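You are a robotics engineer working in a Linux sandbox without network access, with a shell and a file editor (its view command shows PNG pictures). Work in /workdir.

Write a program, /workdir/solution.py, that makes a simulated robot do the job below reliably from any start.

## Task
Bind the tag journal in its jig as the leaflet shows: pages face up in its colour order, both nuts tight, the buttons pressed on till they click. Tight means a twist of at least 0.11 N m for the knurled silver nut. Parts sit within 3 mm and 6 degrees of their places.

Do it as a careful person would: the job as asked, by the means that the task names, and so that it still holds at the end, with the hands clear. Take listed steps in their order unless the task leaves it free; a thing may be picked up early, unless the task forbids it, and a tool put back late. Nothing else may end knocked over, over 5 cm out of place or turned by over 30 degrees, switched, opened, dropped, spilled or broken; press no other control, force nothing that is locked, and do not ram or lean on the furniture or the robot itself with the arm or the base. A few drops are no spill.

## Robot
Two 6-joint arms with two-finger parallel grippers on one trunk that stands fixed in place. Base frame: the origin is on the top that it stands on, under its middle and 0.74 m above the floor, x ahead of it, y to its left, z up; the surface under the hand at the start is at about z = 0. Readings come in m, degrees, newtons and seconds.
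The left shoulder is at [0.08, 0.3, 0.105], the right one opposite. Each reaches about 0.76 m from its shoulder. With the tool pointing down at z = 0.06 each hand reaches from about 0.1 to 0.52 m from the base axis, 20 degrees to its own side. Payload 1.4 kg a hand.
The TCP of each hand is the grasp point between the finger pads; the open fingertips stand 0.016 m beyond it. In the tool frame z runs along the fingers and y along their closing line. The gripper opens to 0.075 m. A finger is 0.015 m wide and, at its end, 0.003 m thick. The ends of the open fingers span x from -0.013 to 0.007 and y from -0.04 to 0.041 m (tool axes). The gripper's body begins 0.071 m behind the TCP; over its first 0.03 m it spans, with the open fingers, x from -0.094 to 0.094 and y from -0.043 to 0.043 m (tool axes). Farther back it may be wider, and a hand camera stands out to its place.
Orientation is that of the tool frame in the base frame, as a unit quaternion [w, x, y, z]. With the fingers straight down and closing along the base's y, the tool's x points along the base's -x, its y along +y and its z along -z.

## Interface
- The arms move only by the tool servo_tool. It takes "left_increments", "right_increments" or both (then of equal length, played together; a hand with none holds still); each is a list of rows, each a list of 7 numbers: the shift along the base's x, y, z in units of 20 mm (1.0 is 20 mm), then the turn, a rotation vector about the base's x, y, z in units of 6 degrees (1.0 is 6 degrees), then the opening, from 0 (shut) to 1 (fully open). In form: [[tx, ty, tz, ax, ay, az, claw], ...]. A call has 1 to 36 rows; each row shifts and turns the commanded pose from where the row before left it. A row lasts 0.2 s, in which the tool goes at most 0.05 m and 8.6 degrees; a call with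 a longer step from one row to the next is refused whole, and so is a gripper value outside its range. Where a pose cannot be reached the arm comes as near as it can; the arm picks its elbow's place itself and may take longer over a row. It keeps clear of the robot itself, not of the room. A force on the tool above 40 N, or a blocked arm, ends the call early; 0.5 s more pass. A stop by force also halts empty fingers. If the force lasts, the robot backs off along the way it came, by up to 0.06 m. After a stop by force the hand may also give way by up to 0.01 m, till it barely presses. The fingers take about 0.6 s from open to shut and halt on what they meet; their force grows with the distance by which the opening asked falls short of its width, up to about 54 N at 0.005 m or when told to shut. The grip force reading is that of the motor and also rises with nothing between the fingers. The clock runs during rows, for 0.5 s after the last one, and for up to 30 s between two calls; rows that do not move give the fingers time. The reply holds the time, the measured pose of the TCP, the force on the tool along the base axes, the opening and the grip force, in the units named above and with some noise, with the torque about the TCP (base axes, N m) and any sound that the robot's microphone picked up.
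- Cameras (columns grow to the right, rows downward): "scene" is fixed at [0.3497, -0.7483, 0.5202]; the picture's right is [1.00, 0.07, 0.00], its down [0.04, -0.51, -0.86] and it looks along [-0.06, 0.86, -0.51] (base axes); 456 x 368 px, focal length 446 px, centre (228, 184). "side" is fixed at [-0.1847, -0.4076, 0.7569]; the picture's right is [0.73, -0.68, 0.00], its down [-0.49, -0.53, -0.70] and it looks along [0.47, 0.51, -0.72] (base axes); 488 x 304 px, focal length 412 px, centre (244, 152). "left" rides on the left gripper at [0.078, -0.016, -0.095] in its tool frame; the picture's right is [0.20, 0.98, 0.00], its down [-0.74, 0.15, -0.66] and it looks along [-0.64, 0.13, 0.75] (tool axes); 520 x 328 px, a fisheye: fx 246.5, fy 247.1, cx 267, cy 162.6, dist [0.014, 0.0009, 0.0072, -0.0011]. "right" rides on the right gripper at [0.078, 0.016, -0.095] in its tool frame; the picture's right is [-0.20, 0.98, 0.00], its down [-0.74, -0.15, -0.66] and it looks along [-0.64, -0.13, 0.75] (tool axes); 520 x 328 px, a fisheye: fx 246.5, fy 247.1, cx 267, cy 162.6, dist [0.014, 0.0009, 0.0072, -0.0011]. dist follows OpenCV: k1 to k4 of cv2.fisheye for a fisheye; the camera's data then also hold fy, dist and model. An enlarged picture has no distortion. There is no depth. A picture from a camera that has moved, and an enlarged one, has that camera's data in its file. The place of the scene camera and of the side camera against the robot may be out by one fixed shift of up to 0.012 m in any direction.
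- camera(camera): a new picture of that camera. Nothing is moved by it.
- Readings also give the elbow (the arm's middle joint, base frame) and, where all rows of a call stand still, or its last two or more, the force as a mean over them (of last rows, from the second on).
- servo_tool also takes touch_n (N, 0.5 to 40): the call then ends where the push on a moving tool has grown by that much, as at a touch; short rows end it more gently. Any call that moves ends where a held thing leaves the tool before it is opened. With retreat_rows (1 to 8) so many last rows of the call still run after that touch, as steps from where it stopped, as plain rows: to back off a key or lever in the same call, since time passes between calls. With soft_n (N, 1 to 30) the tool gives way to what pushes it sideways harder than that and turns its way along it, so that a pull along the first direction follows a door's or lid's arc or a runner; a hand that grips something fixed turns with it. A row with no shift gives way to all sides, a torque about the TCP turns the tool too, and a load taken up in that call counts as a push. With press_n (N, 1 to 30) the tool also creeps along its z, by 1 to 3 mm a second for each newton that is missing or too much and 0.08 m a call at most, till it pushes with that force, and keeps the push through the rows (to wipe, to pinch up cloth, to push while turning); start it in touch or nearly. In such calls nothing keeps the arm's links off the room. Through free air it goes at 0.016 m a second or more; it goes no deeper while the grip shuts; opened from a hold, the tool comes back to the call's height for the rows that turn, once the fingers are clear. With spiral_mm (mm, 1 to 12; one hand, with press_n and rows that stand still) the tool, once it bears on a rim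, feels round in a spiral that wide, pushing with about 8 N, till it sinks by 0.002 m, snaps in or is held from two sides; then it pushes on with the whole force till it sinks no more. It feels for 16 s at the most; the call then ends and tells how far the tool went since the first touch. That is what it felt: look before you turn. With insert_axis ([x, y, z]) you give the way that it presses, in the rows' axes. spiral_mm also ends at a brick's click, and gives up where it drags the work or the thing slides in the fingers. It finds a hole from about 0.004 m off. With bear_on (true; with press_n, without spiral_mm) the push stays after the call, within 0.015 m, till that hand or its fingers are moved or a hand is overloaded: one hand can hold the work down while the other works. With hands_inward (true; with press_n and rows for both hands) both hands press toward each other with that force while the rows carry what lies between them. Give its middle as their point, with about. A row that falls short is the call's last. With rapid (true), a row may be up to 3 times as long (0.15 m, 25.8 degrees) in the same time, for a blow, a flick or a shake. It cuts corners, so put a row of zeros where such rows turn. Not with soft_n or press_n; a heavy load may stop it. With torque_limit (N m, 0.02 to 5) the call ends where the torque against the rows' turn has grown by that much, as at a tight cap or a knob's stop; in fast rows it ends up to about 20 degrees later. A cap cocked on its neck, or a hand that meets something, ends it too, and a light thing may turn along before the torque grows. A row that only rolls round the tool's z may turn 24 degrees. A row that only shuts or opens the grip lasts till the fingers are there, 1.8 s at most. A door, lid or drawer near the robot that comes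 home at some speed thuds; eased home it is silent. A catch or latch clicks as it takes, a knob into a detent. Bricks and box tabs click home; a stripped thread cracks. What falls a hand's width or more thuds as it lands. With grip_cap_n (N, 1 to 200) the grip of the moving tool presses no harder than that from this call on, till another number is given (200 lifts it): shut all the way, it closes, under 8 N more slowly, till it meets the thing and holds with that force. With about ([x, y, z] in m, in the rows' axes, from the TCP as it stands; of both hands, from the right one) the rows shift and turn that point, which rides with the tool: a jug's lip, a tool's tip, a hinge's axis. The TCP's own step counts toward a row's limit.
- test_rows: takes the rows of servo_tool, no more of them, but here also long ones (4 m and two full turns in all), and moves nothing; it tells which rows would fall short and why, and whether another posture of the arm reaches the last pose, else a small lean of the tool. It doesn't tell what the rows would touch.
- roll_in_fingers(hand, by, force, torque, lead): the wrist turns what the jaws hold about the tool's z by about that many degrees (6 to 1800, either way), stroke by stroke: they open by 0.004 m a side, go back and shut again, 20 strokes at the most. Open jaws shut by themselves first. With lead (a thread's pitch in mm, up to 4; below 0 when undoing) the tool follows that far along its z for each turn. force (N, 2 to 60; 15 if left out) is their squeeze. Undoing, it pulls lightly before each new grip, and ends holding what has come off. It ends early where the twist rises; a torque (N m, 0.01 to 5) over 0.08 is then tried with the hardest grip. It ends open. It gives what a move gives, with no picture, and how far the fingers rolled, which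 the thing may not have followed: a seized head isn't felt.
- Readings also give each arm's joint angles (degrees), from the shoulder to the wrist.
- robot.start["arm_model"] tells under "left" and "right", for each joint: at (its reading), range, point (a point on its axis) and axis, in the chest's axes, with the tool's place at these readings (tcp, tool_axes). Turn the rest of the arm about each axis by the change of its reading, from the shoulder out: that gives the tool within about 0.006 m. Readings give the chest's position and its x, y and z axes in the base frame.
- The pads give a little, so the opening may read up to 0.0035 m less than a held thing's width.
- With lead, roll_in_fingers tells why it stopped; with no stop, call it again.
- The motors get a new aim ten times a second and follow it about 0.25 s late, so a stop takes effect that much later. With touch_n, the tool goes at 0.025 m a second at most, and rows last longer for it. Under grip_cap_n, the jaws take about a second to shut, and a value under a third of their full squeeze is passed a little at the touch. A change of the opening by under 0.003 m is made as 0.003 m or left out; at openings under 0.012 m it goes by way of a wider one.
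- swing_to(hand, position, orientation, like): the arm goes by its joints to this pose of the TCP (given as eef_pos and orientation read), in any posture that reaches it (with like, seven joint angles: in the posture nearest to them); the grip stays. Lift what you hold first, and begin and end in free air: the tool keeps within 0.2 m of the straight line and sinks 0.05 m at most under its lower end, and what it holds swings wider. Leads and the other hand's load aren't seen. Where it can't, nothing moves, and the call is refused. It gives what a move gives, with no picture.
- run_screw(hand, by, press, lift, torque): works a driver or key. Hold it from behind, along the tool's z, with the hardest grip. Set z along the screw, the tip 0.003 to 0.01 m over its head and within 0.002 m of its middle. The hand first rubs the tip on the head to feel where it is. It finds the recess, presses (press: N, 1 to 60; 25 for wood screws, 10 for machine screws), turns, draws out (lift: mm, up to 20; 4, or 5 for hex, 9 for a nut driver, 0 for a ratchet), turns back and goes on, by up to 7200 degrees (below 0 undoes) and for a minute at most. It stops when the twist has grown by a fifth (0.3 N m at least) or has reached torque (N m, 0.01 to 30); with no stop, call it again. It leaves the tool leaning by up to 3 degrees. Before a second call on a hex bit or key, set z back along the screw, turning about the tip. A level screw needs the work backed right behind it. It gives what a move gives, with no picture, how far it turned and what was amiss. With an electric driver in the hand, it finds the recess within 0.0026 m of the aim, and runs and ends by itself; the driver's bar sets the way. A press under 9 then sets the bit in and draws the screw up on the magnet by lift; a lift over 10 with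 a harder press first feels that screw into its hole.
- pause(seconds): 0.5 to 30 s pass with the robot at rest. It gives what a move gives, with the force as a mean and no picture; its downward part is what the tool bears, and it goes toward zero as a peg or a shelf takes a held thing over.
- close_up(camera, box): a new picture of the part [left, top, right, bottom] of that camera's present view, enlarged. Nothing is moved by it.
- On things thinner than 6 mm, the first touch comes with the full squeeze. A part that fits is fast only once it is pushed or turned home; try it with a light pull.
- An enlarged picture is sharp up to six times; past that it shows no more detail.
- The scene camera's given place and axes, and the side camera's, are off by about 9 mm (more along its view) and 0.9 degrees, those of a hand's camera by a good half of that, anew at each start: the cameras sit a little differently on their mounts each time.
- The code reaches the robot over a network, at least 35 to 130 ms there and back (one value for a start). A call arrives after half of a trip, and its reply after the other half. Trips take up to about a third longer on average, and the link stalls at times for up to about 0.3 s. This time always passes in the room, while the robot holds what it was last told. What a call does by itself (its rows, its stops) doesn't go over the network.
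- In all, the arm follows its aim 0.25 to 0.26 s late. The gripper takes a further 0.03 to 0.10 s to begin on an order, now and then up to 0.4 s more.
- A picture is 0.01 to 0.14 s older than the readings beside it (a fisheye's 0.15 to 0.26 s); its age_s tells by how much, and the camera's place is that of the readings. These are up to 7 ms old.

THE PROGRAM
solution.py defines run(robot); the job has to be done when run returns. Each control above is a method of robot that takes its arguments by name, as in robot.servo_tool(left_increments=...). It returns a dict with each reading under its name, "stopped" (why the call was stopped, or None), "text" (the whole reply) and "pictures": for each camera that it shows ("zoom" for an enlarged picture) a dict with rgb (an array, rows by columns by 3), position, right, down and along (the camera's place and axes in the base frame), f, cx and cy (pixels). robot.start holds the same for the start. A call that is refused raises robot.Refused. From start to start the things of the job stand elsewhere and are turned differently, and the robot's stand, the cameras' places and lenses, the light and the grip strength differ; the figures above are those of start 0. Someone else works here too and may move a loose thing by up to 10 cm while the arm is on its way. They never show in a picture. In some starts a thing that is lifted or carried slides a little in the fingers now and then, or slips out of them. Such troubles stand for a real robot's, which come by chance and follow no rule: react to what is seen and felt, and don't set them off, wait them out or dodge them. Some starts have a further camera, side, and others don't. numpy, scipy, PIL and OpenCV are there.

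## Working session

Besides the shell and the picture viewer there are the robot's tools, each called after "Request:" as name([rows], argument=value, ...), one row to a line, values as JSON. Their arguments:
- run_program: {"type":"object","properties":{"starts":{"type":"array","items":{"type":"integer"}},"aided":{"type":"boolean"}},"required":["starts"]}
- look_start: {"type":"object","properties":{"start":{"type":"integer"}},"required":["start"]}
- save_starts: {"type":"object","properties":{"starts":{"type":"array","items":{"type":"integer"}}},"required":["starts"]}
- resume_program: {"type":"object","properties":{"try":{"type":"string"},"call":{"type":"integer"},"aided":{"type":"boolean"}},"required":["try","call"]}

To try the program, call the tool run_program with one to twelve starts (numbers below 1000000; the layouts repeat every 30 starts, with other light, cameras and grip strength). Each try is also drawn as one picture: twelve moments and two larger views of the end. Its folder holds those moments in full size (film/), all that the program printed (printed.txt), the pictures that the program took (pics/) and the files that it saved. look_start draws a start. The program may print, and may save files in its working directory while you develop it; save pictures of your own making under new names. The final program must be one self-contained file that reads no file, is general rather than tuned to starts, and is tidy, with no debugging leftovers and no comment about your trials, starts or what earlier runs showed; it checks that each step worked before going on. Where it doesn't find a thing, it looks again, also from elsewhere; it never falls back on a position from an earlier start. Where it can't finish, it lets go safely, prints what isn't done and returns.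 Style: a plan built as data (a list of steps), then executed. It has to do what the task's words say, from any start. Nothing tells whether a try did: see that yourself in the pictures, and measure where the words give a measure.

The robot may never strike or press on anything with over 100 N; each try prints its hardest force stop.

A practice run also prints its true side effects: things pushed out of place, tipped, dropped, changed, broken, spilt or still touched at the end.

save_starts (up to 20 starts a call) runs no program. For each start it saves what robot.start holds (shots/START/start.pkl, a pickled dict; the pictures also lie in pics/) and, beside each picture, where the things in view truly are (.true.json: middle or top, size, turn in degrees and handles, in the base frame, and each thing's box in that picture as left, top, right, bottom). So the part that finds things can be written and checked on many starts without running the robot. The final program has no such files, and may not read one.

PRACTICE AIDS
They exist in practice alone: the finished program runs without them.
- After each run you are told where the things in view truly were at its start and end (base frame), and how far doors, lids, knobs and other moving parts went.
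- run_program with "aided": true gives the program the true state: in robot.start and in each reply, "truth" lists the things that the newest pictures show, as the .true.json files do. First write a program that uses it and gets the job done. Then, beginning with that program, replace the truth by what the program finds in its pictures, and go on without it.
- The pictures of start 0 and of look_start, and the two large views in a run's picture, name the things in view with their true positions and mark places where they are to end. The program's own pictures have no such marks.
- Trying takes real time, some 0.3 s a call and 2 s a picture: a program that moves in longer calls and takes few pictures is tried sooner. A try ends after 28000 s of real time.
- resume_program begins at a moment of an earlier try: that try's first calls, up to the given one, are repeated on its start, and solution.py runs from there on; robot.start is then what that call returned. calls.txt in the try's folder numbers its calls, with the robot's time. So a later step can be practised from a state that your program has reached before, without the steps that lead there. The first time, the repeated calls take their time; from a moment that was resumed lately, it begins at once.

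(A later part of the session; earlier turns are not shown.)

```bash
cd /workdir && cat src/h_job.py
```

```text
# ---------------------------------------------------------------- the job

PLATE_GRIP = 25                 # N
FLEX = 0.22 * MM                # by which the tool reads too low for each newton that it presses with
TWIST, FIRMEST_PRESS = 0.17, 34  # N m on a nut, N on a button
POST_SIDES = {"first": POST_Y * MM, "second": -POST_Y * MM}
AIMS = np.array([(0, 0, 0), (0, 0, 0), (1, 0, 0), (-1, 0, 0), (0, 1, 0), (0, -1, 0),
                 (1, 1, 0), (-1, -1, 0), (1, -1, 0), (-1, 1, 0)]) * 1.2 * MM


class Binder:
    """Carries out the steps of the plan. Each step raises Trouble unless it is seen or felt to have worked."""

    def __init__(self, robot):
        self.bench = Bench(robot)
        self.scout, self.planner = Scout(self.bench), Planner(self.bench)
        self.posts, self.stud = Thing("posts", POSTS), Thing("stud", STUD)
        self.pile, self.nuts = 0.0, {}

    # -------- fetching

    def _take(self, thing, route):
        """Picks the thing up. False if it turns out to lie elsewhere than the route was made for."""
        bench, arm, planned = self.bench, route.arm, thing.pose

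        def goal(height):
            if thing.round:
                return shifted(route.start, thing.middle - apply(planned, thing.shape.middle) + EZ * height)
            return raised(thing.pose @ inverse(planned) @ route.start, height)

        def still_there():
            if not bench.check(arm, thing):
                bench.forget(thing)
                return False
            return within(goal(0), route.start, 6 * MM, 8 * DEG) and thing.pose[:3, 2] @ planned[:3, 2] > np.cos(8 * DEG)

        bench.make_way_for(arm)
        arm.travel(goal(55 * MM))
        arm.open(route.opening)
        bench.look(arm)
        if not still_there():
            return False
        arm.glide(goal(np.ptp(thing.corners[:, 2]) + 8 * MM))
        if not still_there():
            return False
        arm.glide(goal(2 * MM), speed=2 * CREEP)
        if not still_there():
            return False
        arm.glide(goal(0), speed=CREEP)
        before = arm.tool
        arm.grip(HARDEST_GRIP if thing.round else PLATE_GRIP)
        if not arm.grips(thing):
            raise Trouble(f"the fingers did not close on the {thing.name}")
        bench.hand_over(thing, arm)
        bench.unsettle(thing, spread(np.array([0.5, 1.5, 0.4]) * MM + np.abs((inverse(before) @ arm.tool)[:3, 3]), 0.7 * DEG))
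        arm.glide(raised(arm.tool, 28 * MM))
        if not bench.check(arm, thing):
            raise Trouble(f"the {thing.name} does not sit in the fingers as it should")
        return True

    def _release(self, arm):
        thing = arm.held
        self.bench.hand_over(thing, None)
        arm.open(thing.kind.width + 10 * MM)
        arm.glide(raised(arm.tool, 25 * MM))

    def _put_down(self, arm, rests):
        thing = arm.held
        poses = (self.planner.placing(arm, thing, inverse(thing.local), rest, 30 * MM, tipping=True)[1] for rest in rests)
        T = next((T for T in poses if T is not None), None)
        if T is None:
            raise Trouble(f"there is nowhere to put the {thing.name} down")
        floor = apply(T, thing.shape.corners)[:, 2].min() if thing.round else BOARD_TOP
        arm.travel(raised(T, 20 * MM) @ inverse(thing.local))
        self.bench.check(arm, thing)
        goal = arm.above(raised(T, 0.5 * MM) @ inverse(thing.local), floor)
        arm.glide(raised(goal, 5 * MM))
        arm.glide(goal, speed=CREEP)
        self._release(arm)
        thing.local = nudged(thing.local, np.r_[0, 0, 0, righting(thing.pose[:3, 2])])
        if thing.pose[2, 2] < 0:
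            thing.local = thing.local @ swung(thing.shape.middle, EY * np.pi)
        self.bench.unsettle(thing, MOVED[1])
        if not self.bench.check(arm, thing):
            self.bench.forget(thing)

    def _fetch(self, name, seat, lift):
        """Returns an arm that holds a part of that name and can bring it to the seat from that much higher."""
        for _ in range(8):
            thing = self.scout.find(name)
            route, rest = self.planner.way(thing, seat, lift)
            if route is NO_ROUTE:
                self.bench.forget(thing)
                raise Trouble(f"no arm can bring the {name} from where it lies")
            if self._take(thing, route):
                if rest is None:
                    return route.arm
                self._put_down(route.arm, [rest])
        raise Trouble(f"the {name} could not be taken")

    # -------- setting a part on posts or on a stud

    def _sight(self, arm, pins, thing):
        """Measures the jig, the pins and the thing that goes on them in one picture."""
        bench, jig = self.bench, self.bench.jig
        if pins is self.posts:
            scene = apply(jig.pose, np.array(block((-20, 23), (-42, 42), (0, POST_HEIGHT))) * MM)
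        else:
            scene = apply(pins.pose, np.array(block((-20, 20), (-28, 28), [0])) * MM)
        near_end = thing.corners[thing.shape.corners[:, 0] > -20 * MM]
        picture = bench.zoom(arm, np.vstack([scene, near_end, apply(thing.pose, -8 * MM * EX)]))
        if thing.fitted:
            bench.observe(arm, picture, thing, [spread(np.array([0.15, 0.15, 0.3]) * MM, 0.2 * DEG)])
        elif not bench.observe(arm, picture, thing, MOVED) and not bench.check(arm, thing):
            raise Trouble(f"the {thing.name} has shifted in the fingers")
        if pins is self.posts:
            bench.observe(arm, picture, jig, share=0.05)
        else:
            bench.observe(arm, picture, bench.named("red cover")[0])
        bench.observe(arm, picture, pins, share=0.12 if pins is self.posts else 0.6)

    def _sinks(self, arm, goal):
        """Lowers the part past the pins' tips, where it is at the goal, and tells whether it went on."""
        idle = arm.thrust
        for _ in range(7):
            arm.push(goal, 2.5 * MM)
            force = arm.thrust - idle
            if goal[2, 3] - arm.tool[2, 3] - FLEX * max(force, 0) > 3.5 * MM:
                return True
            if force > 9:
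                break
        return False

    def _slip_on(self, arm, pins, seat, tips):
        """Starts the held part on the pins. Seat and the tips' height are in the pins' frame.

        Returns the part's pose on its seat, turned as suits the arm.
        """
        thing, rise = arm.held, tips - seat[2, 3]
        T = self.planner.placing(arm, thing, inverse(thing.local), pins.pose @ seat, rise + 10 * MM)[1]
        if T is None:
            raise Trouble(f"the {thing.name} sits awkwardly in the fingers")
        seat, clicks = inverse(pins.pose) @ T, arm.clicks

        def goal(height, shift=0.0):
            return shifted(pins.pose @ raised(seat, rise + height) @ inverse(thing.local), shift)

        if thing.round:
            aside = -unit(goal(0)[:3, 0] * (1, 1, 0)) * thing.kind.width * 0.7
        else:
            aside = -pins.pose[:3, 0] * (30 if goal(0)[:3, 0] @ pins.pose[:3, 0] > 0 else 50) * MM
        arm.travel(goal(14 * MM, aside))
        for aim in AIMS:
            self._sight(arm, pins, thing)
            for height in (9, 5, 3):
                arm.glide(goal(height * MM, aim), speed=SLOW if height == 9 else CREEP)
                self._sight(arm, pins, thing)
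            if self._sinks(arm, goal(0, aim)) or arm.clicks > clicks:
                return seat
            arm.glide(goal(10 * MM, aim), goal(12 * MM, aside))
            self.bench.unsettle(pins, spread(np.array([0.4, 0.4, 0]) * MM, np.array([0, 0, 0.4]) * DEG))
        raise Trouble(f"the {thing.name} does not go on")

    def _lower(self, arm, seat):
        """Takes a plate down the posts to just above its seat, and jiggles it if it hangs where their thread ends."""
        grasp = inverse(arm.held.local)
        low = arm.above(raised(seat, 1.5 * MM) @ grasp, seat[2, 3] + MM)
        past = raised(seat, (THREAD_FOOT - 4.5) * MM - self.pile) @ grasp
        for radius in (1, 1.5, 2, 2.5):
            arm.follow([past], 2 * CREEP)
            if arm.tool[2, 3] + FLEX * arm.thrust < past[2, 3] + 3 * MM:
                break
            arm.follow([shifted(raised(past, 1.5 * MM), (x, y, 0)) for x, y in ring(0, 0, radius * MM, 8)], CREEP)
        arm.follow([low], 3 * CREEP)

    def _expect_posts(self):
        play = spread(np.array([0.5, 0.5, 0.1]) * MM, np.array([0.1, 0.1, 0.5]) * DEG)
        self.bench.attach(self.posts, self.bench.jig, np.eye(4), play)

    def _confirm(self, arm, thing, pins, seat):
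        """Makes sure that a part that has been let go lies on its seat."""
        self.bench.attach(thing, pins, seat, spread(0.8 * MM, 1 * DEG))
        for _ in range(2):
            if self.bench.check(arm, thing):
                off = apply(inverse(pins.pose @ seat), thing.middle) - thing.shape.middle
                if np.linalg.norm(off[:2]) < 4 * MM and abs(off[2]) < 2.3 * MM:
                    return
            arm.glide(raised(arm.tool, 25 * MM))
        self.bench.forget(thing)
        raise Trouble(f"the {thing.name} is not seen in its place")

    # -------- the steps

    def survey(self):
        self.scout.survey()

    def thread(self, name):
        self._expect_posts()
        seat, tips = pose(EZ * self.pile), POST_HEIGHT * MM
        thing = self.scout.find(name)
        if any(within(self.posts.pose @ seat @ T, thing.pose, 3 * MM, 4 * DEG) for T in symmetries(thing.kind)):
            thing.fitted = True
        else:
            arm = self._fetch(name, raised(self.posts.pose @ seat, 3 * MM), tips - self.pile + 10 * MM)
            thing = arm.held
            seat = raised(self._slip_on(arm, self.posts, raised(seat, 3 * MM), tips), -3 * MM)
            self._lower(arm, self.posts.pose @ seat)
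            self._release(arm)
            self._confirm(arm, thing, self.posts, seat)
        self.pile += thing.kind.height

    def set_nut(self, side):
        self._expect_posts()
        seat = pose((0, POST_SIDES[side], (POST_HEIGHT - 6) * MM))
        arm = self._fetch("nut", self.posts.pose @ seat, 20 * MM)
        nut = arm.held
        self._slip_on(arm, self.posts, seat, POST_HEIGHT * MM)
        self._release(arm)
        self._confirm(arm, nut, self.posts, seat)
        self.nuts[side] = nut

    def _stroke(self, place):
        """The arm that can roll farthest at a place, and the headings of its clockwise stroke."""
        strokes = []
        for arm in self.bench.arms:
            headings = arm.easy_heading(place) + np.arange(102, -103, -6) * DEG
            runs = itertools.groupby(headings, lambda heading: arm.slack(pose(place, hand_down(heading))) > 8 * DEG)
            strokes += [(arm, list(run)) for reachable, run in runs if reachable]
        if not strokes:
            raise Trouble("no arm can turn the nut")
        return max(strokes, key=lambda stroke: len(stroke[1]) - np.linalg.norm(place - stroke[0].chain.points[0]))

    def tighten(self, side):
        nut, opening = self.nuts[side], NUT.width + 13 * MM
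        self._expect_posts()
        self.bench.attach(nut, self.posts, pose((0, POST_SIDES[side], self.pile + MM)),
                          spread(np.array([0.2, 0.2, 1.5]) * MM, DEG))
        height = self.posts.pose[2, 3] + self.pile + 20 * MM
        arm, headings = self._stroke(np.r_[nut.middle[:2], height])

        def goal(heading):
            return pose((*nut.middle[:2], height), hand_down(heading))

        self.bench.make_way_for(arm)
        arm.travel(raised(goal(headings[0]), 22 * MM))
        arm.open(opening)
        self._sight(arm, self.posts, nut)
        arm.glide(goal(headings[0]), speed=3 * CREEP)
        stiff = 0
        for _ in range(int(4500 * DEG / (headings[0] - headings[-1]))):
            self._sight(arm, self.posts, nut)
            arm.glide(goal(headings[0]), speed=CREEP)
            arm.grip(HARDEST_GRIP)
            if not arm.grips(nut):
                raise Trouble("the fingers did not close on the nut")
            as_gripped = pose(((inverse(goal(headings[0])) @ arm.tool)[0, 3], 0, 1.5 * MM))
            turned = arm.follow([goal(heading) @ as_gripped for heading in headings], torque_limit=TWIST)
            stiff = stiff + 1 if not turned or arm.twist() > TWIST + 0.05 else 0
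            arm.open(opening)
            if stiff == 2:
                arm.glide(raised(arm.tool, 25 * MM))
                return
            self._sight(arm, self.posts, nut)
            here = np.argmin([np.linalg.norm(between(goal(heading), arm.tool)[3:]) for heading in headings])
            arm.glide(*[goal(heading) for heading in headings[here::-1]])
        raise Trouble("the nut does not get tight")

    def press_on(self, name):
        bench, cover = self.bench, self.bench.named("red cover")[0]
        bench.unsettle(cover, spread(np.array([0.5, 0.5, 0.3]) * MM, np.array([0.2, 0.2, 1.5]) * DEG))
        bench.attach(self.stud, cover, pose((STUD_X[name] * MM, 0, COVER.height)), spread(np.array([0.5, 0.5, 0.1]) * MM, 0))
        arm = self._fetch(name, self.stud.pose, 20 * MM)
        button, clicks = arm.held, arm.clicks
        seat = self._slip_on(arm, self.stud, np.eye(4), STUD_HEIGHT * MM)
        home = self.stud.pose @ seat @ inverse(button.local)
        for _ in range(16):
            if arm.clicks > clicks or arm.thrust > FIRMEST_PRESS:
                break
            arm.push(home, 2 * MM)
        arm.follow([home], 3 * CREEP)
        if arm.clicks == clicks:
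            raise Trouble(f"the {name} did not click")
        self._release(arm)
        bench.attach(button, self.stud, seat, MOVED[0])

    # -------- when something goes wrong

    def free_hands(self):
        """Puts down what a hand holds, notes what it has lost, and lifts both hands clear."""
        for arm in self.bench.arms:
            if arm.held and arm.reading("opening") < arm.held.kind.width / 2:
                self.bench.forget(arm.held)
            if arm.held:
                self._put_down(arm, self.planner.rests(arm.held))
            elif arm.claw == 0:
                arm.open(arm.reading("opening") + 10 * MM)
            arm.travel(arm.above(arm.tool, CLEAR_HEIGHT))

    def withdraw(self):
        self.free_hands()
        for arm in self.bench.arms:
            self.bench.park(arm)
            arm.open()

    def achieves(self, step):
        for attempt in range(5):
            try:
                if attempt:
                    self.free_hands()
                step.action(self, *step.arguments)
                return True
            except Trouble as trouble:
                print(f"{step.title}: {trouble}")
        return False


Step = namedtuple("Step", "title action arguments", defaults=[()])
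PAGE_ORDER = ["black", "pink", "cream", "teal", "yellow", "purple"]
LAYERS = [name for colour in PAGE_ORDER for name in (f"{colour} page", "spacer")] + ["red cover", "brass bar"]
PLAN = ([Step("find the parts", Binder.survey)]
        + [Step(f"thread the {name} on the posts", Binder.thread, [name]) for name in LAYERS]
        + [Step(f"{verb} the {side} nut", action, [side]) for side in POST_SIDES
           for verb, action in (("set on", Binder.set_nut), ("tighten", Binder.tighten))]
        + [Step("try the first nut again", Binder.tighten, ["first"])]
        + [Step(f"press on the {name}", Binder.press_on, [name]) for name in STUD_X])
LAST_STEP = Step("take the hands away", Binder.withdraw)


def run(robot):
    binder = Binder(robot)
    undone = list(itertools.dropwhile(binder.achieves, PLAN))
    if not binder.achieves(LAST_STEP):
        undone.append(LAST_STEP)
    print("Not done: " + "; ".join(step.title for step in undone) if undone else "The journal is bound.")
```

```bash
cd /workdir && cat src/a_core.py src/b_shapes.py
```

```text
import itertools
from collections import namedtuple
from functools import cached_property, lru_cache

import cv2
import numpy as np
from scipy import fft, ndimage
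from scipy.linalg import block_diag
from scipy.spatial import ConvexHull
from scipy.spatial.transform import Rotation

MM = 0.001
DEG = np.pi / 180
EX, EY, EZ = np.eye(3)


class Trouble(Exception):
    """A step did not work out."""


# ---------------------------------------------------------------- poses (4 x 4 matrices)

def unit(v):
    return v / np.linalg.norm(v, axis=-1, keepdims=True)


def turn(vector):
    return cv2.Rodrigues(np.asarray(vector, float))[0]


def turn_vector(rotation):
    return Rotation.from_matrix(rotation).as_rotvec()


def pose(position=(0, 0, 0), rotation=np.eye(3)):
    T = np.eye(4)
    T[:3, :3], T[:3, 3] = rotation, position
    return T


def flat_pose(x, y, z, yaw):
    return pose((x, y, z), turn(EZ * yaw))


def inverse(T):
    return pose(-T[:3, :3].T @ T[:3, 3], T[:3, :3].T)


def apply(T, points):
    return np.asarray(points) @ T[:3, :3].T + T[:3, 3]


def shifted(T, shift):
    return pose(T[:3, 3] + shift, T[:3, :3])


def raised(T, height):
    return shifted(T, EZ * height)


def swung(point, vector):
    """The move that turns by a rotation vector about a point."""
    rotation = turn(vector)
    return pose(point - rotation @ point, rotation)


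def nudged(T, step):
    """T, shifted by step[:3] and turned about its own origin by step[3:] (outer axes)."""
    return pose(T[:3, 3] + step[:3], turn(step[3:]) @ T[:3, :3])


def between(A, B):
    """The step with which nudged() takes A to B."""
    return np.r_[B[:3, 3] - A[:3, 3], turn_vector(B[:3, :3] @ A[:3, :3].T)]


def within(A, B, shift, angle):
    step = between(A, B)
    return np.linalg.norm(step[:3]) < shift and np.linalg.norm(step[3:]) < angle


def righting(axis):
    """The least turn, as a vector, that makes the axis vertical."""
    across = np.cross(axis * np.sign(axis[2]), EZ)
    return across / np.sinc(np.arcsin(min(np.linalg.norm(across), 1)) / np.pi)


def hand_down(heading, lean=0.0):
    """Tool axes with the fingers down, the camera's side towards heading, the wrist leant that way."""
    return turn(EZ * heading) @ turn(EY * lean) @ np.diag([1.0, -1.0, -1.0])


# ---------------------------------------------------------------- pictures

class Picture:
    """One picture with its lens. Points are given in the camera's own frame."""

    def __init__(self, data):
        self.rgb = np.asarray(data["rgb"])
        self.size = np.array(self.rgb.shape[1::-1])
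        self.focal = np.array([data["f"], data.get("fy", data["f"])], float)
        self.centre = np.array([data["cx"], data["cy"]], float) - 0.5
        self.dist = np.asarray(data["dist"], float) if data.get("model") == "fisheye" else None
        axes = np.column_stack([data["right"], data["down"], data["along"]])
        self.read = pose(data["position"], Rotation.from_matrix(axes).as_matrix())

    @cached_property
    def toned(self):
        return toned(self.rgb)

    @cached_property
    def field(self):
        return edge_field(self.toned)

    def _bent(self, angle):
        return angle * np.polyval(np.r_[self.dist[::-1], 1.0], angle ** 2)

    def project(self, points):
        xy, z = points[..., :2], points[..., 2:]
        if self.dist is None:
            return xy / np.maximum(z, 1e-4) * self.focal + self.centre
        radius = np.maximum(np.linalg.norm(xy, axis=-1, keepdims=True), 1e-9)
        return xy / radius * self._bent(np.minimum(np.arctan2(radius, z), 1.9)) * self.focal + self.centre

    def rays(self, pixels):
        xy = (np.asarray(pixels, float) - self.centre) / self.focal
        if self.dist is None:
            return unit(np.concatenate([xy, np.ones_like(xy[..., :1])], -1))
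        bent = np.maximum(np.linalg.norm(xy, axis=-1, keepdims=True), 1e-9)
        table = np.linspace(0, 1.9, 400)
        angle = np.interp(bent, self._bent(table), table)
        return np.concatenate([xy / bent * np.sin(angle), np.cos(angle)], -1)

    def shows(self, pixels, margin=2):
        inside = np.all((pixels >= margin) & (pixels <= self.size - 1 - margin), axis=-1)
        if self.dist is not None:
            inside &= np.linalg.norm((pixels - self.centre) / self.focal, axis=-1) < 1.05
        return inside


# ---------------------------------------------------------------- one arm's links

class Chain:
    """Forward and inverse kinematics, from the robot's own arm model."""

    def __init__(self, model, chest):
        self.used = [i for i, axis in enumerate(model["axis"]) if np.any(axis)]
        self.at = np.array(model["at"])[self.used] * DEG
        self.limits = np.array(model["range"])[self.used] * DEG
        self.points = np.array(model["point"])[self.used] + chest
        self.axes = unit(np.array(model["axis"], float)[self.used])
        axes = Rotation.from_matrix(np.array(model["tool_axes"]).T).as_matrix()
        self.tool = pose(np.array(model["tcp"]) + chest, axes)
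        self.limits[2, 0] = self.joints_for(shifted(self.tool, EX))[2] + 8 * DEG

    def forward(self, joints):
        """The tool's pose, its step (as in nudged) for each joint's turn, and the joints' loads."""
        T, axes, points = np.eye(4), np.zeros((6, 3)), np.zeros((6, 3))
        for i, (angle, axis, point) in enumerate(zip(joints - self.at, self.axes, self.points)):
            axes[i], points[i] = T[:3, :3] @ axis, apply(T, point)
            T = T @ swung(point, axis * angle)
        T = T @ self.tool
        weights = ((2, points[2], 12), (3, points[3], 9), (6, (points[5] + T[:3, 3]) / 2, 9))
        loads = sum((np.cross(place - points, -EZ * newtons) * axes).sum(1) * (np.arange(6) < link)
                    for link, place, newtons in weights)
        return T, np.hstack([np.cross(axes, T[:3, 3] - points), axes]).T, loads

    def joints_for(self, T):
        """Joint angles, elbow up, that bring the tool to T; beyond its length the arm is straight."""
        base, shoulder, elbow, wrist, knuckle, spindle = self.points
        hub = spindle + self.axes[5] * ((knuckle - spindle) @ self.axes[5])
        move = T @ inverse(self.tool)
        side = self.axes[1]
        ahead = np.cross(side, EZ)

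        def angle(axis, a, b):
            return np.arctan2(axis @ np.cross(a, b), a @ b - (a @ axis) * (b @ axis))

        q0 = angle(self.axes[0], ahead, apply(move, hub) - base)
        back = turn(-self.axes[0] * q0)
        goal, rotation = base + back @ (apply(move, hub) - base), back @ move[:3, :3]
        spin = rotation @ self.axes[5]
        pitch = angle(side, self.axes[5], spin)
        pitched = turn(side * pitch)
        q4 = angle(self.axes[4], self.axes[5], pitched.T @ spin)
        q5 = angle(self.axes[5], side, turn(-self.axes[4] * q4) @ pitched.T @ rotation @ side)
        span = goal - pitched @ (hub - wrist) - shoulder
        upper, fore = elbow - shoulder, wrist - elbow
        a, b = np.linalg.norm(upper), np.linalg.norm(fore)
        cosine = (span @ span - a * a - b * b) / (2 * a * b)
        q2 = np.arccos(np.clip(cosine, -1, 1)) - angle(side, upper, fore)
        q1 = angle(side, upper + turn(side * q2) @ fore, span)
        return self.at + np.array([q0, q1, q2, pitch - q1 - q2, q4, q5])

    def slack(self, T):
        """How far the joint nearest to its end is from it at the pose T (below 0: out of reach)."""
        joints = self.joints_for(T)
        return min((joints - self.limits[:, 0]).min(), (self.limits[:, 1] - joints).min())


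# ---------------------------------------------------------------- shapes of the kit's parts

def box_outline(back, front, half_width):
    return [(front, -half_width), (front, half_width), (back, half_width), (back, -half_width)]


def block(xs, ys, zs):
    return list(itertools.product(xs, ys, zs))


def ring(x, y, radius, count=24):
    angles = np.arange(count) * 2 * np.pi / count
    return np.c_[x + radius * np.cos(angles), y + radius * np.sin(angles)]


def line_edges(a, b, drop=0.0, sure=True, spacing=2.5):
    """Edge samples from a to b (mm). A row: point, direction, height of the wall below, surely seen."""
    a, b = np.array(a, float), np.array(b, float)
    length = np.linalg.norm(b - a)
    end = min(1.5 / length, 0.25)
    parts = np.linspace(end, 1 - end, max(3, int(length / spacing)))
    return np.array([[*(a + (b - a) * t) * MM, *unit(b - a), drop * MM, sure] for t in parts])


def ring_edges(x, y, z, radius, drop=0.0, sure=True, sense=1):
    return np.array([[u * MM, v * MM, z * MM, sense * (y - v) / radius, sense * (u - x) / radius, 0, drop * MM, sure]
                     for u, v in ring(x, y, radius, int(10 + 3 * radius))])


class Shape:
    """Convex solids and the edges that they show. Built in mm, used in m."""

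    def __init__(self, symmetry):
        self.symmetry = symmetry
        self.samples = np.zeros((0, 8))
        self.corners = np.zeros((0, 3))
        self.hulls, self.rods = [], []

    def edged(self, samples):
        self.samples = np.vstack([self.samples, samples])
        return self

    def solid(self, corners):
        corners = np.array(corners, float) * MM
        self.corners = np.vstack([self.corners, corners])
        self.hulls.append(np.unique(ConvexHull(corners).equations.round(7), axis=0))
        return self

    def slab(self, outline, low, high, foot=True):
        for a, b in zip(outline, outline[1:] + outline[:1]):
            self.edged(line_edges((*a, high), (*b, high), high - low))
            if foot:
                self.edged(line_edges((*a, low), (*b, low), low - high, sure=False, spacing=5))
        return self.solid([(x, y, z) for x, y in outline for z in (low, high)])

    def rod(self, x, y, radius, low, high, sure=True):
        self.rods.append((x, y, radius, low, high, sure))
        return self.solid([(u, v, z) for u, v in ring(x, y, radius, 16) for z in (low, high)])

    def pierced(self, thickness):
        for y in (-POST_Y, POST_Y):
            self.edged(ring_edges(0, y, thickness, HOLE_RADIUS, thickness, sense=-1))
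        return self

    @property
    def middle(self):
        return (self.corners.min(0) + self.corners.max(0)) / 2

    def sidelong(self, eye):
        """Whether this is a round shape that shows the eye little but its side, and so its whole outline."""
        return self.symmetry == 0 and abs(unit(eye)[2]) < 0.45

    def edges(self, eye):
        """The samples that can be seen from the eye, with the outlines of round solids."""
        samples = [self.samples]
        for x, y, radius, low, high, sure in self.rods:
            aside = unit(np.cross(EZ, eye / MM - (x, y, 0)) + 1e-9)[:2] * radius
            samples.append(line_edges((*((x, y) + aside), low), (*((x, y) + aside), high), 0, sure, 1.5))
            samples.append(line_edges((*((x, y) - aside), high), (*((x, y) - aside), low), 0, sure, 1.5))
        samples = np.vstack(samples)
        if self.sidelong(eye):
            samples[:, 7] = np.where(np.abs(samples[:, 5]) > 0.5, 2, 0.5)
        return samples[~self.hides(samples[:, :3], eye, -0.15 * MM)]

    def hides(self, points, eye, margin):
        """Which points have one of the solids, grown by the margin, between them and the eye."""
        hidden = np.zeros(len(points), bool)
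        for planes in self.hulls:
            outside = points @ planes[:, :3].T + planes[:, 3] - margin
            rate = (eye - points) @ planes[:, :3].T + 1e-12
            crossing = -outside / rate
            enters = np.where(rate < 0, crossing, 0).max(1)
            hidden |= np.maximum(enters, 0) < np.where(rate > 0, crossing, 1).min(1).clip(max=1)
        return hidden

    def distance(self, points):
        """How far the points lie outside the solids, at the least."""
        return np.min([(points @ planes[:, :3].T + planes[:, 3]).max(-1) for planes in self.hulls], axis=0)


# Flat parts have their origin under the middle between the holes, with x away from the tag's tip.
POST_Y, POST_RADIUS, THREAD_FOOT, POST_HEIGHT, HOLE_RADIUS = 18, 2.5, 40, 50, 2.9
STUD_X, STUD_HEIGHT = {"teal button": -56, "cream button": -92.8}, 6
STRIP = box_outline(-8, 8, 28)


def tag_outline(margin=0.0):
    half = [(9 + margin, 28 + margin), (-104 - 0.4 * margin, 28 + margin), (-116 - margin, 16 + 0.4 * margin)]
    return half + [(x, -y) for x, y in half[::-1]]


def tag_shape(thickness):
    return Shape(1).slab(tag_outline(), 0, thickness).pierced(thickness)


def frame_shape():
    """The jig's frame, with its origin on the back cover that lies in it."""
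    return Shape(1).slab(box_outline(-130, 23, 42), -3, 0)


def with_posts(shape):
    for y in (-POST_Y, POST_Y):
        shape.rod(0, y, POST_RADIUS, 1, POST_HEIGHT - 2).edged(ring_edges(0, y, POST_HEIGHT, 1.3))
    return shape


def stud_shape():
    shape = Shape(0).rod(0, 0, 2, 0, 4.8, sure=False).edged(ring_edges(0, 0, 0, 2, sure=False))
    return shape.edged(ring_edges(0, 0, 4.8, 2)).edged(ring_edges(0, 0, STUD_HEIGHT, 1))


def nut_shape():
    shape = Shape(0).rod(0, 0, 7.95, 0.5, 10.5, sure=False)
    for face, rim in ((0, 0.5), (11, 10.5)):
        shape.edged(ring_edges(0, 0, face, 7.45)).edged(ring_edges(0, 0, rim, 7.95, sure=False))
        shape.edged(ring_edges(0, 0, face, 2.78, sense=-1))
    return shape.solid([(x, y, z) for x, y in ring(0, 0, 7.45, 16) for z in (0, 11)])


def button_shape(radius):
    face, decal = radius - 1, radius - 1.2
    shape = Shape(0).rod(0, 0, radius, 0.5, 8.9, sure=False).edged(ring_edges(0, 0, 10, 0.24 * decal))
    for z, size in ((0.5, radius), (8.9, radius), (10, face)):
        shape.edged(ring_edges(0, 0, z, size, sure=False))
    for x, y in ring(0, 0, 0.6 * decal, 12):
        shape.edged(ring_edges(x, y, 10, 0.14 * decal)[::2])
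    return shape.solid([(x, y, z) for x, y in ring(0, 0, face, 16) for z in (0, 10)])


def fingers_shape(opening):
    """Both fingers in the tool frame; the samples are their outline as the hand's camera sees it."""
    shape = Shape(1)
    for sense in (-1, 1):
        def at(x, out, z):
            return x, sense * (opening / MM / 2 + out), z
        knee = [at(7, 0.5, -11.4), at(7, 7.7, -11.4), at(-28.9, 0.9, -11.4), at(-28.9, 3, -11.4)]
        shape.solid(knee + [at(x, out, 16) for x in (7, -4.8) for out in (0, 2.8)])
        shape.solid(knee + [at(7, 6, -75), at(7, 35, -75), at(-85, 2.9, -75), at(-85, 20, -75)])
        outline = [at(7.2, 19.1, -39.3), knee[1], at(7, 2.8, 16), at(7, 0.1, 16), at(-4.8, 0, 16), at(-37.8, 1.2, -21.5)]
        for a, b in zip(outline[::sense], outline[::sense][1:]):
            shape.edged(line_edges(a, b, spacing=2))
    return shape.solid(block((-94, 12), (-60, 60), (-71, -140)))


def patch(xs, ys, z):
    return np.array([(x, y, z) for x in np.linspace(*xs, 9) for y in np.linspace(*ys, 9)]) * MM


def band(radius, z):
    return np.array([(x, y, z) for x, y in ring(0, 0, radius)]) * MM


class Kind:
    """A part's form. Its face is a set of points at which it shows its own colour."""

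    def __init__(self, shape, height, width, face):
        self.shape, self.height, self.width, self.face = shape, height, width, face


PAGE = Kind(tag_shape(2.5).slab(box_outline(-103.5, -65.5, 21), 2.5, 5, foot=False), 2.5 * MM, 56 * MM,
            patch((-60, -8), (-24, 24), 2.5))
COVER = Kind(tag_shape(4), 4 * MM, 56 * MM, patch((-100, -8), (-24, 24), 4))
SPACER = Kind(Shape(2).slab(STRIP, 0, 3).pierced(3), 3 * MM, 56 * MM, patch((-5, 5), (-12, 12), 3))
BAR = Kind(Shape(2).slab(STRIP, 0, 4).pierced(4), 4 * MM, 56 * MM, patch((-5, 5), (-12, 12), 4))
NUT = Kind(nut_shape(), 11 * MM, 16 * MM, band(5, 11))
SMALL_BUTTON = Kind(button_shape(9), 10 * MM, 18 * MM, band(7, 10))
LARGE_BUTTON = Kind(button_shape(15), 10 * MM, 30 * MM, band(12.3, 10))
JIG = Kind(with_posts(frame_shape()).slab(tag_outline(0.3), -0.1, 0, foot=False), 0.0, 84 * MM,
           patch((-100, -8), (-24, 24), 0))
FRAME, POSTS, STUD = frame_shape(), with_posts(Shape(1)), stud_shape()

# What the hands keep clear of: the kit's board and leaflet in the jig's frame, a flat part's stands
# in that part's frame, the table and the robot's own feet in the base frame.
TABLE_TOP, BOARD_TOP, JIG_TOP, STAND_TOP = 0.0, 9 * MM, 13 * MM, 17 * MM
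BOARD = Shape(1).solid(block((-449, 341), (-165, 165), (-40, -4)))
LEAFLET = Shape(1).solid(block((-290, 180), (-175, -380), [-13]) + block((-290, 180), [-380], [268]))
TAG_STANDS = Shape(1).solid(block((-25, -17), (-18, 18), (-30, 0))).solid(block((-94, -86), (-18, 18), (-30, 0)))
STRIP_STAND = Shape(2).solid(block((-4, 4), (-13, 13), (-30, 0)))
TABLE = Shape(1).solid(block((-999, 999), (-999, 999), (-300, 0)))
FEET = Shape(1).rod(0, 0, 52, 0, 42).rod(0, 0, 35, 0, 400).rod(60, 300, 48, 0, 130).rod(60, -300, 48, 0, 130)

# looks: ranges of hue (degrees), saturation and brightness, any of which is taken for the part's colour
Part = namedtuple("Part", "kind count looks")
ANY_HUE, ANY = (0, 360), (0, 1)
PARTS = {
    "jig": Part(JIG, 1, [(ANY_HUE, (0, 0.5), (0, 0.55))]),
    "black page": Part(PAGE, 1, [(ANY_HUE, (0, 0.42), (0, 0.45))]),
    "pink page": Part(PAGE, 1, [((290, 344), (0.2, 1), (0.4, 1))]),
    "cream page": Part(PAGE, 1, [(ANY_HUE, (0, 0.16), (0.5, 1)), ((10, 50), (0, 0.36), (0.5, 1))]),
    "teal page": Part(PAGE, 1, [((160, 205), (0.5, 1), (0.2, 1))]),
    "yellow page": Part(PAGE, 1, [((40, 75), (0.45, 1), (0.35, 1))]),
    "purple page": Part(PAGE, 1, [((245, 288), (0.45, 1), (0.15, 1))]),
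    "red cover": Part(COVER, 1, [((346, 375), (0.5, 1), (0.25, 1))]),
    "spacer": Part(SPACER, 6, [((15, 44), (0.22, 0.66), (0.25, 1))]),
    "brass bar": Part(BAR, 1, [((33, 65), (0.69, 1), (0.2, 1)), (ANY_HUE, (0, 0.12), (0.7, 1))]),
    "nut": Part(NUT, 2, [(ANY_HUE, (0, 0.4), (0.15, 1))]),
    "teal button": Part(SMALL_BUTTON, 1, [((150, 215), ANY, (0.2, 1)), (ANY_HUE, (0, 0.15), (0.6, 1))]),
    "cream button": Part(LARGE_BUTTON, 1, [(ANY_HUE, (0, 0.4), (0.5, 1))]),
}


def looks_like(name, rgb):
    hue, saturation, brightness = cv2.cvtColor(np.float32([[rgb]]) / 255, cv2.COLOR_RGB2HSV)[0, 0]
    return any((hue - h[0]) % 360 <= h[1] - h[0] and s[0] <= saturation <= s[1] and v[0] <= brightness <= v[1]
               for h, s, v in PARTS[name].looks)
```

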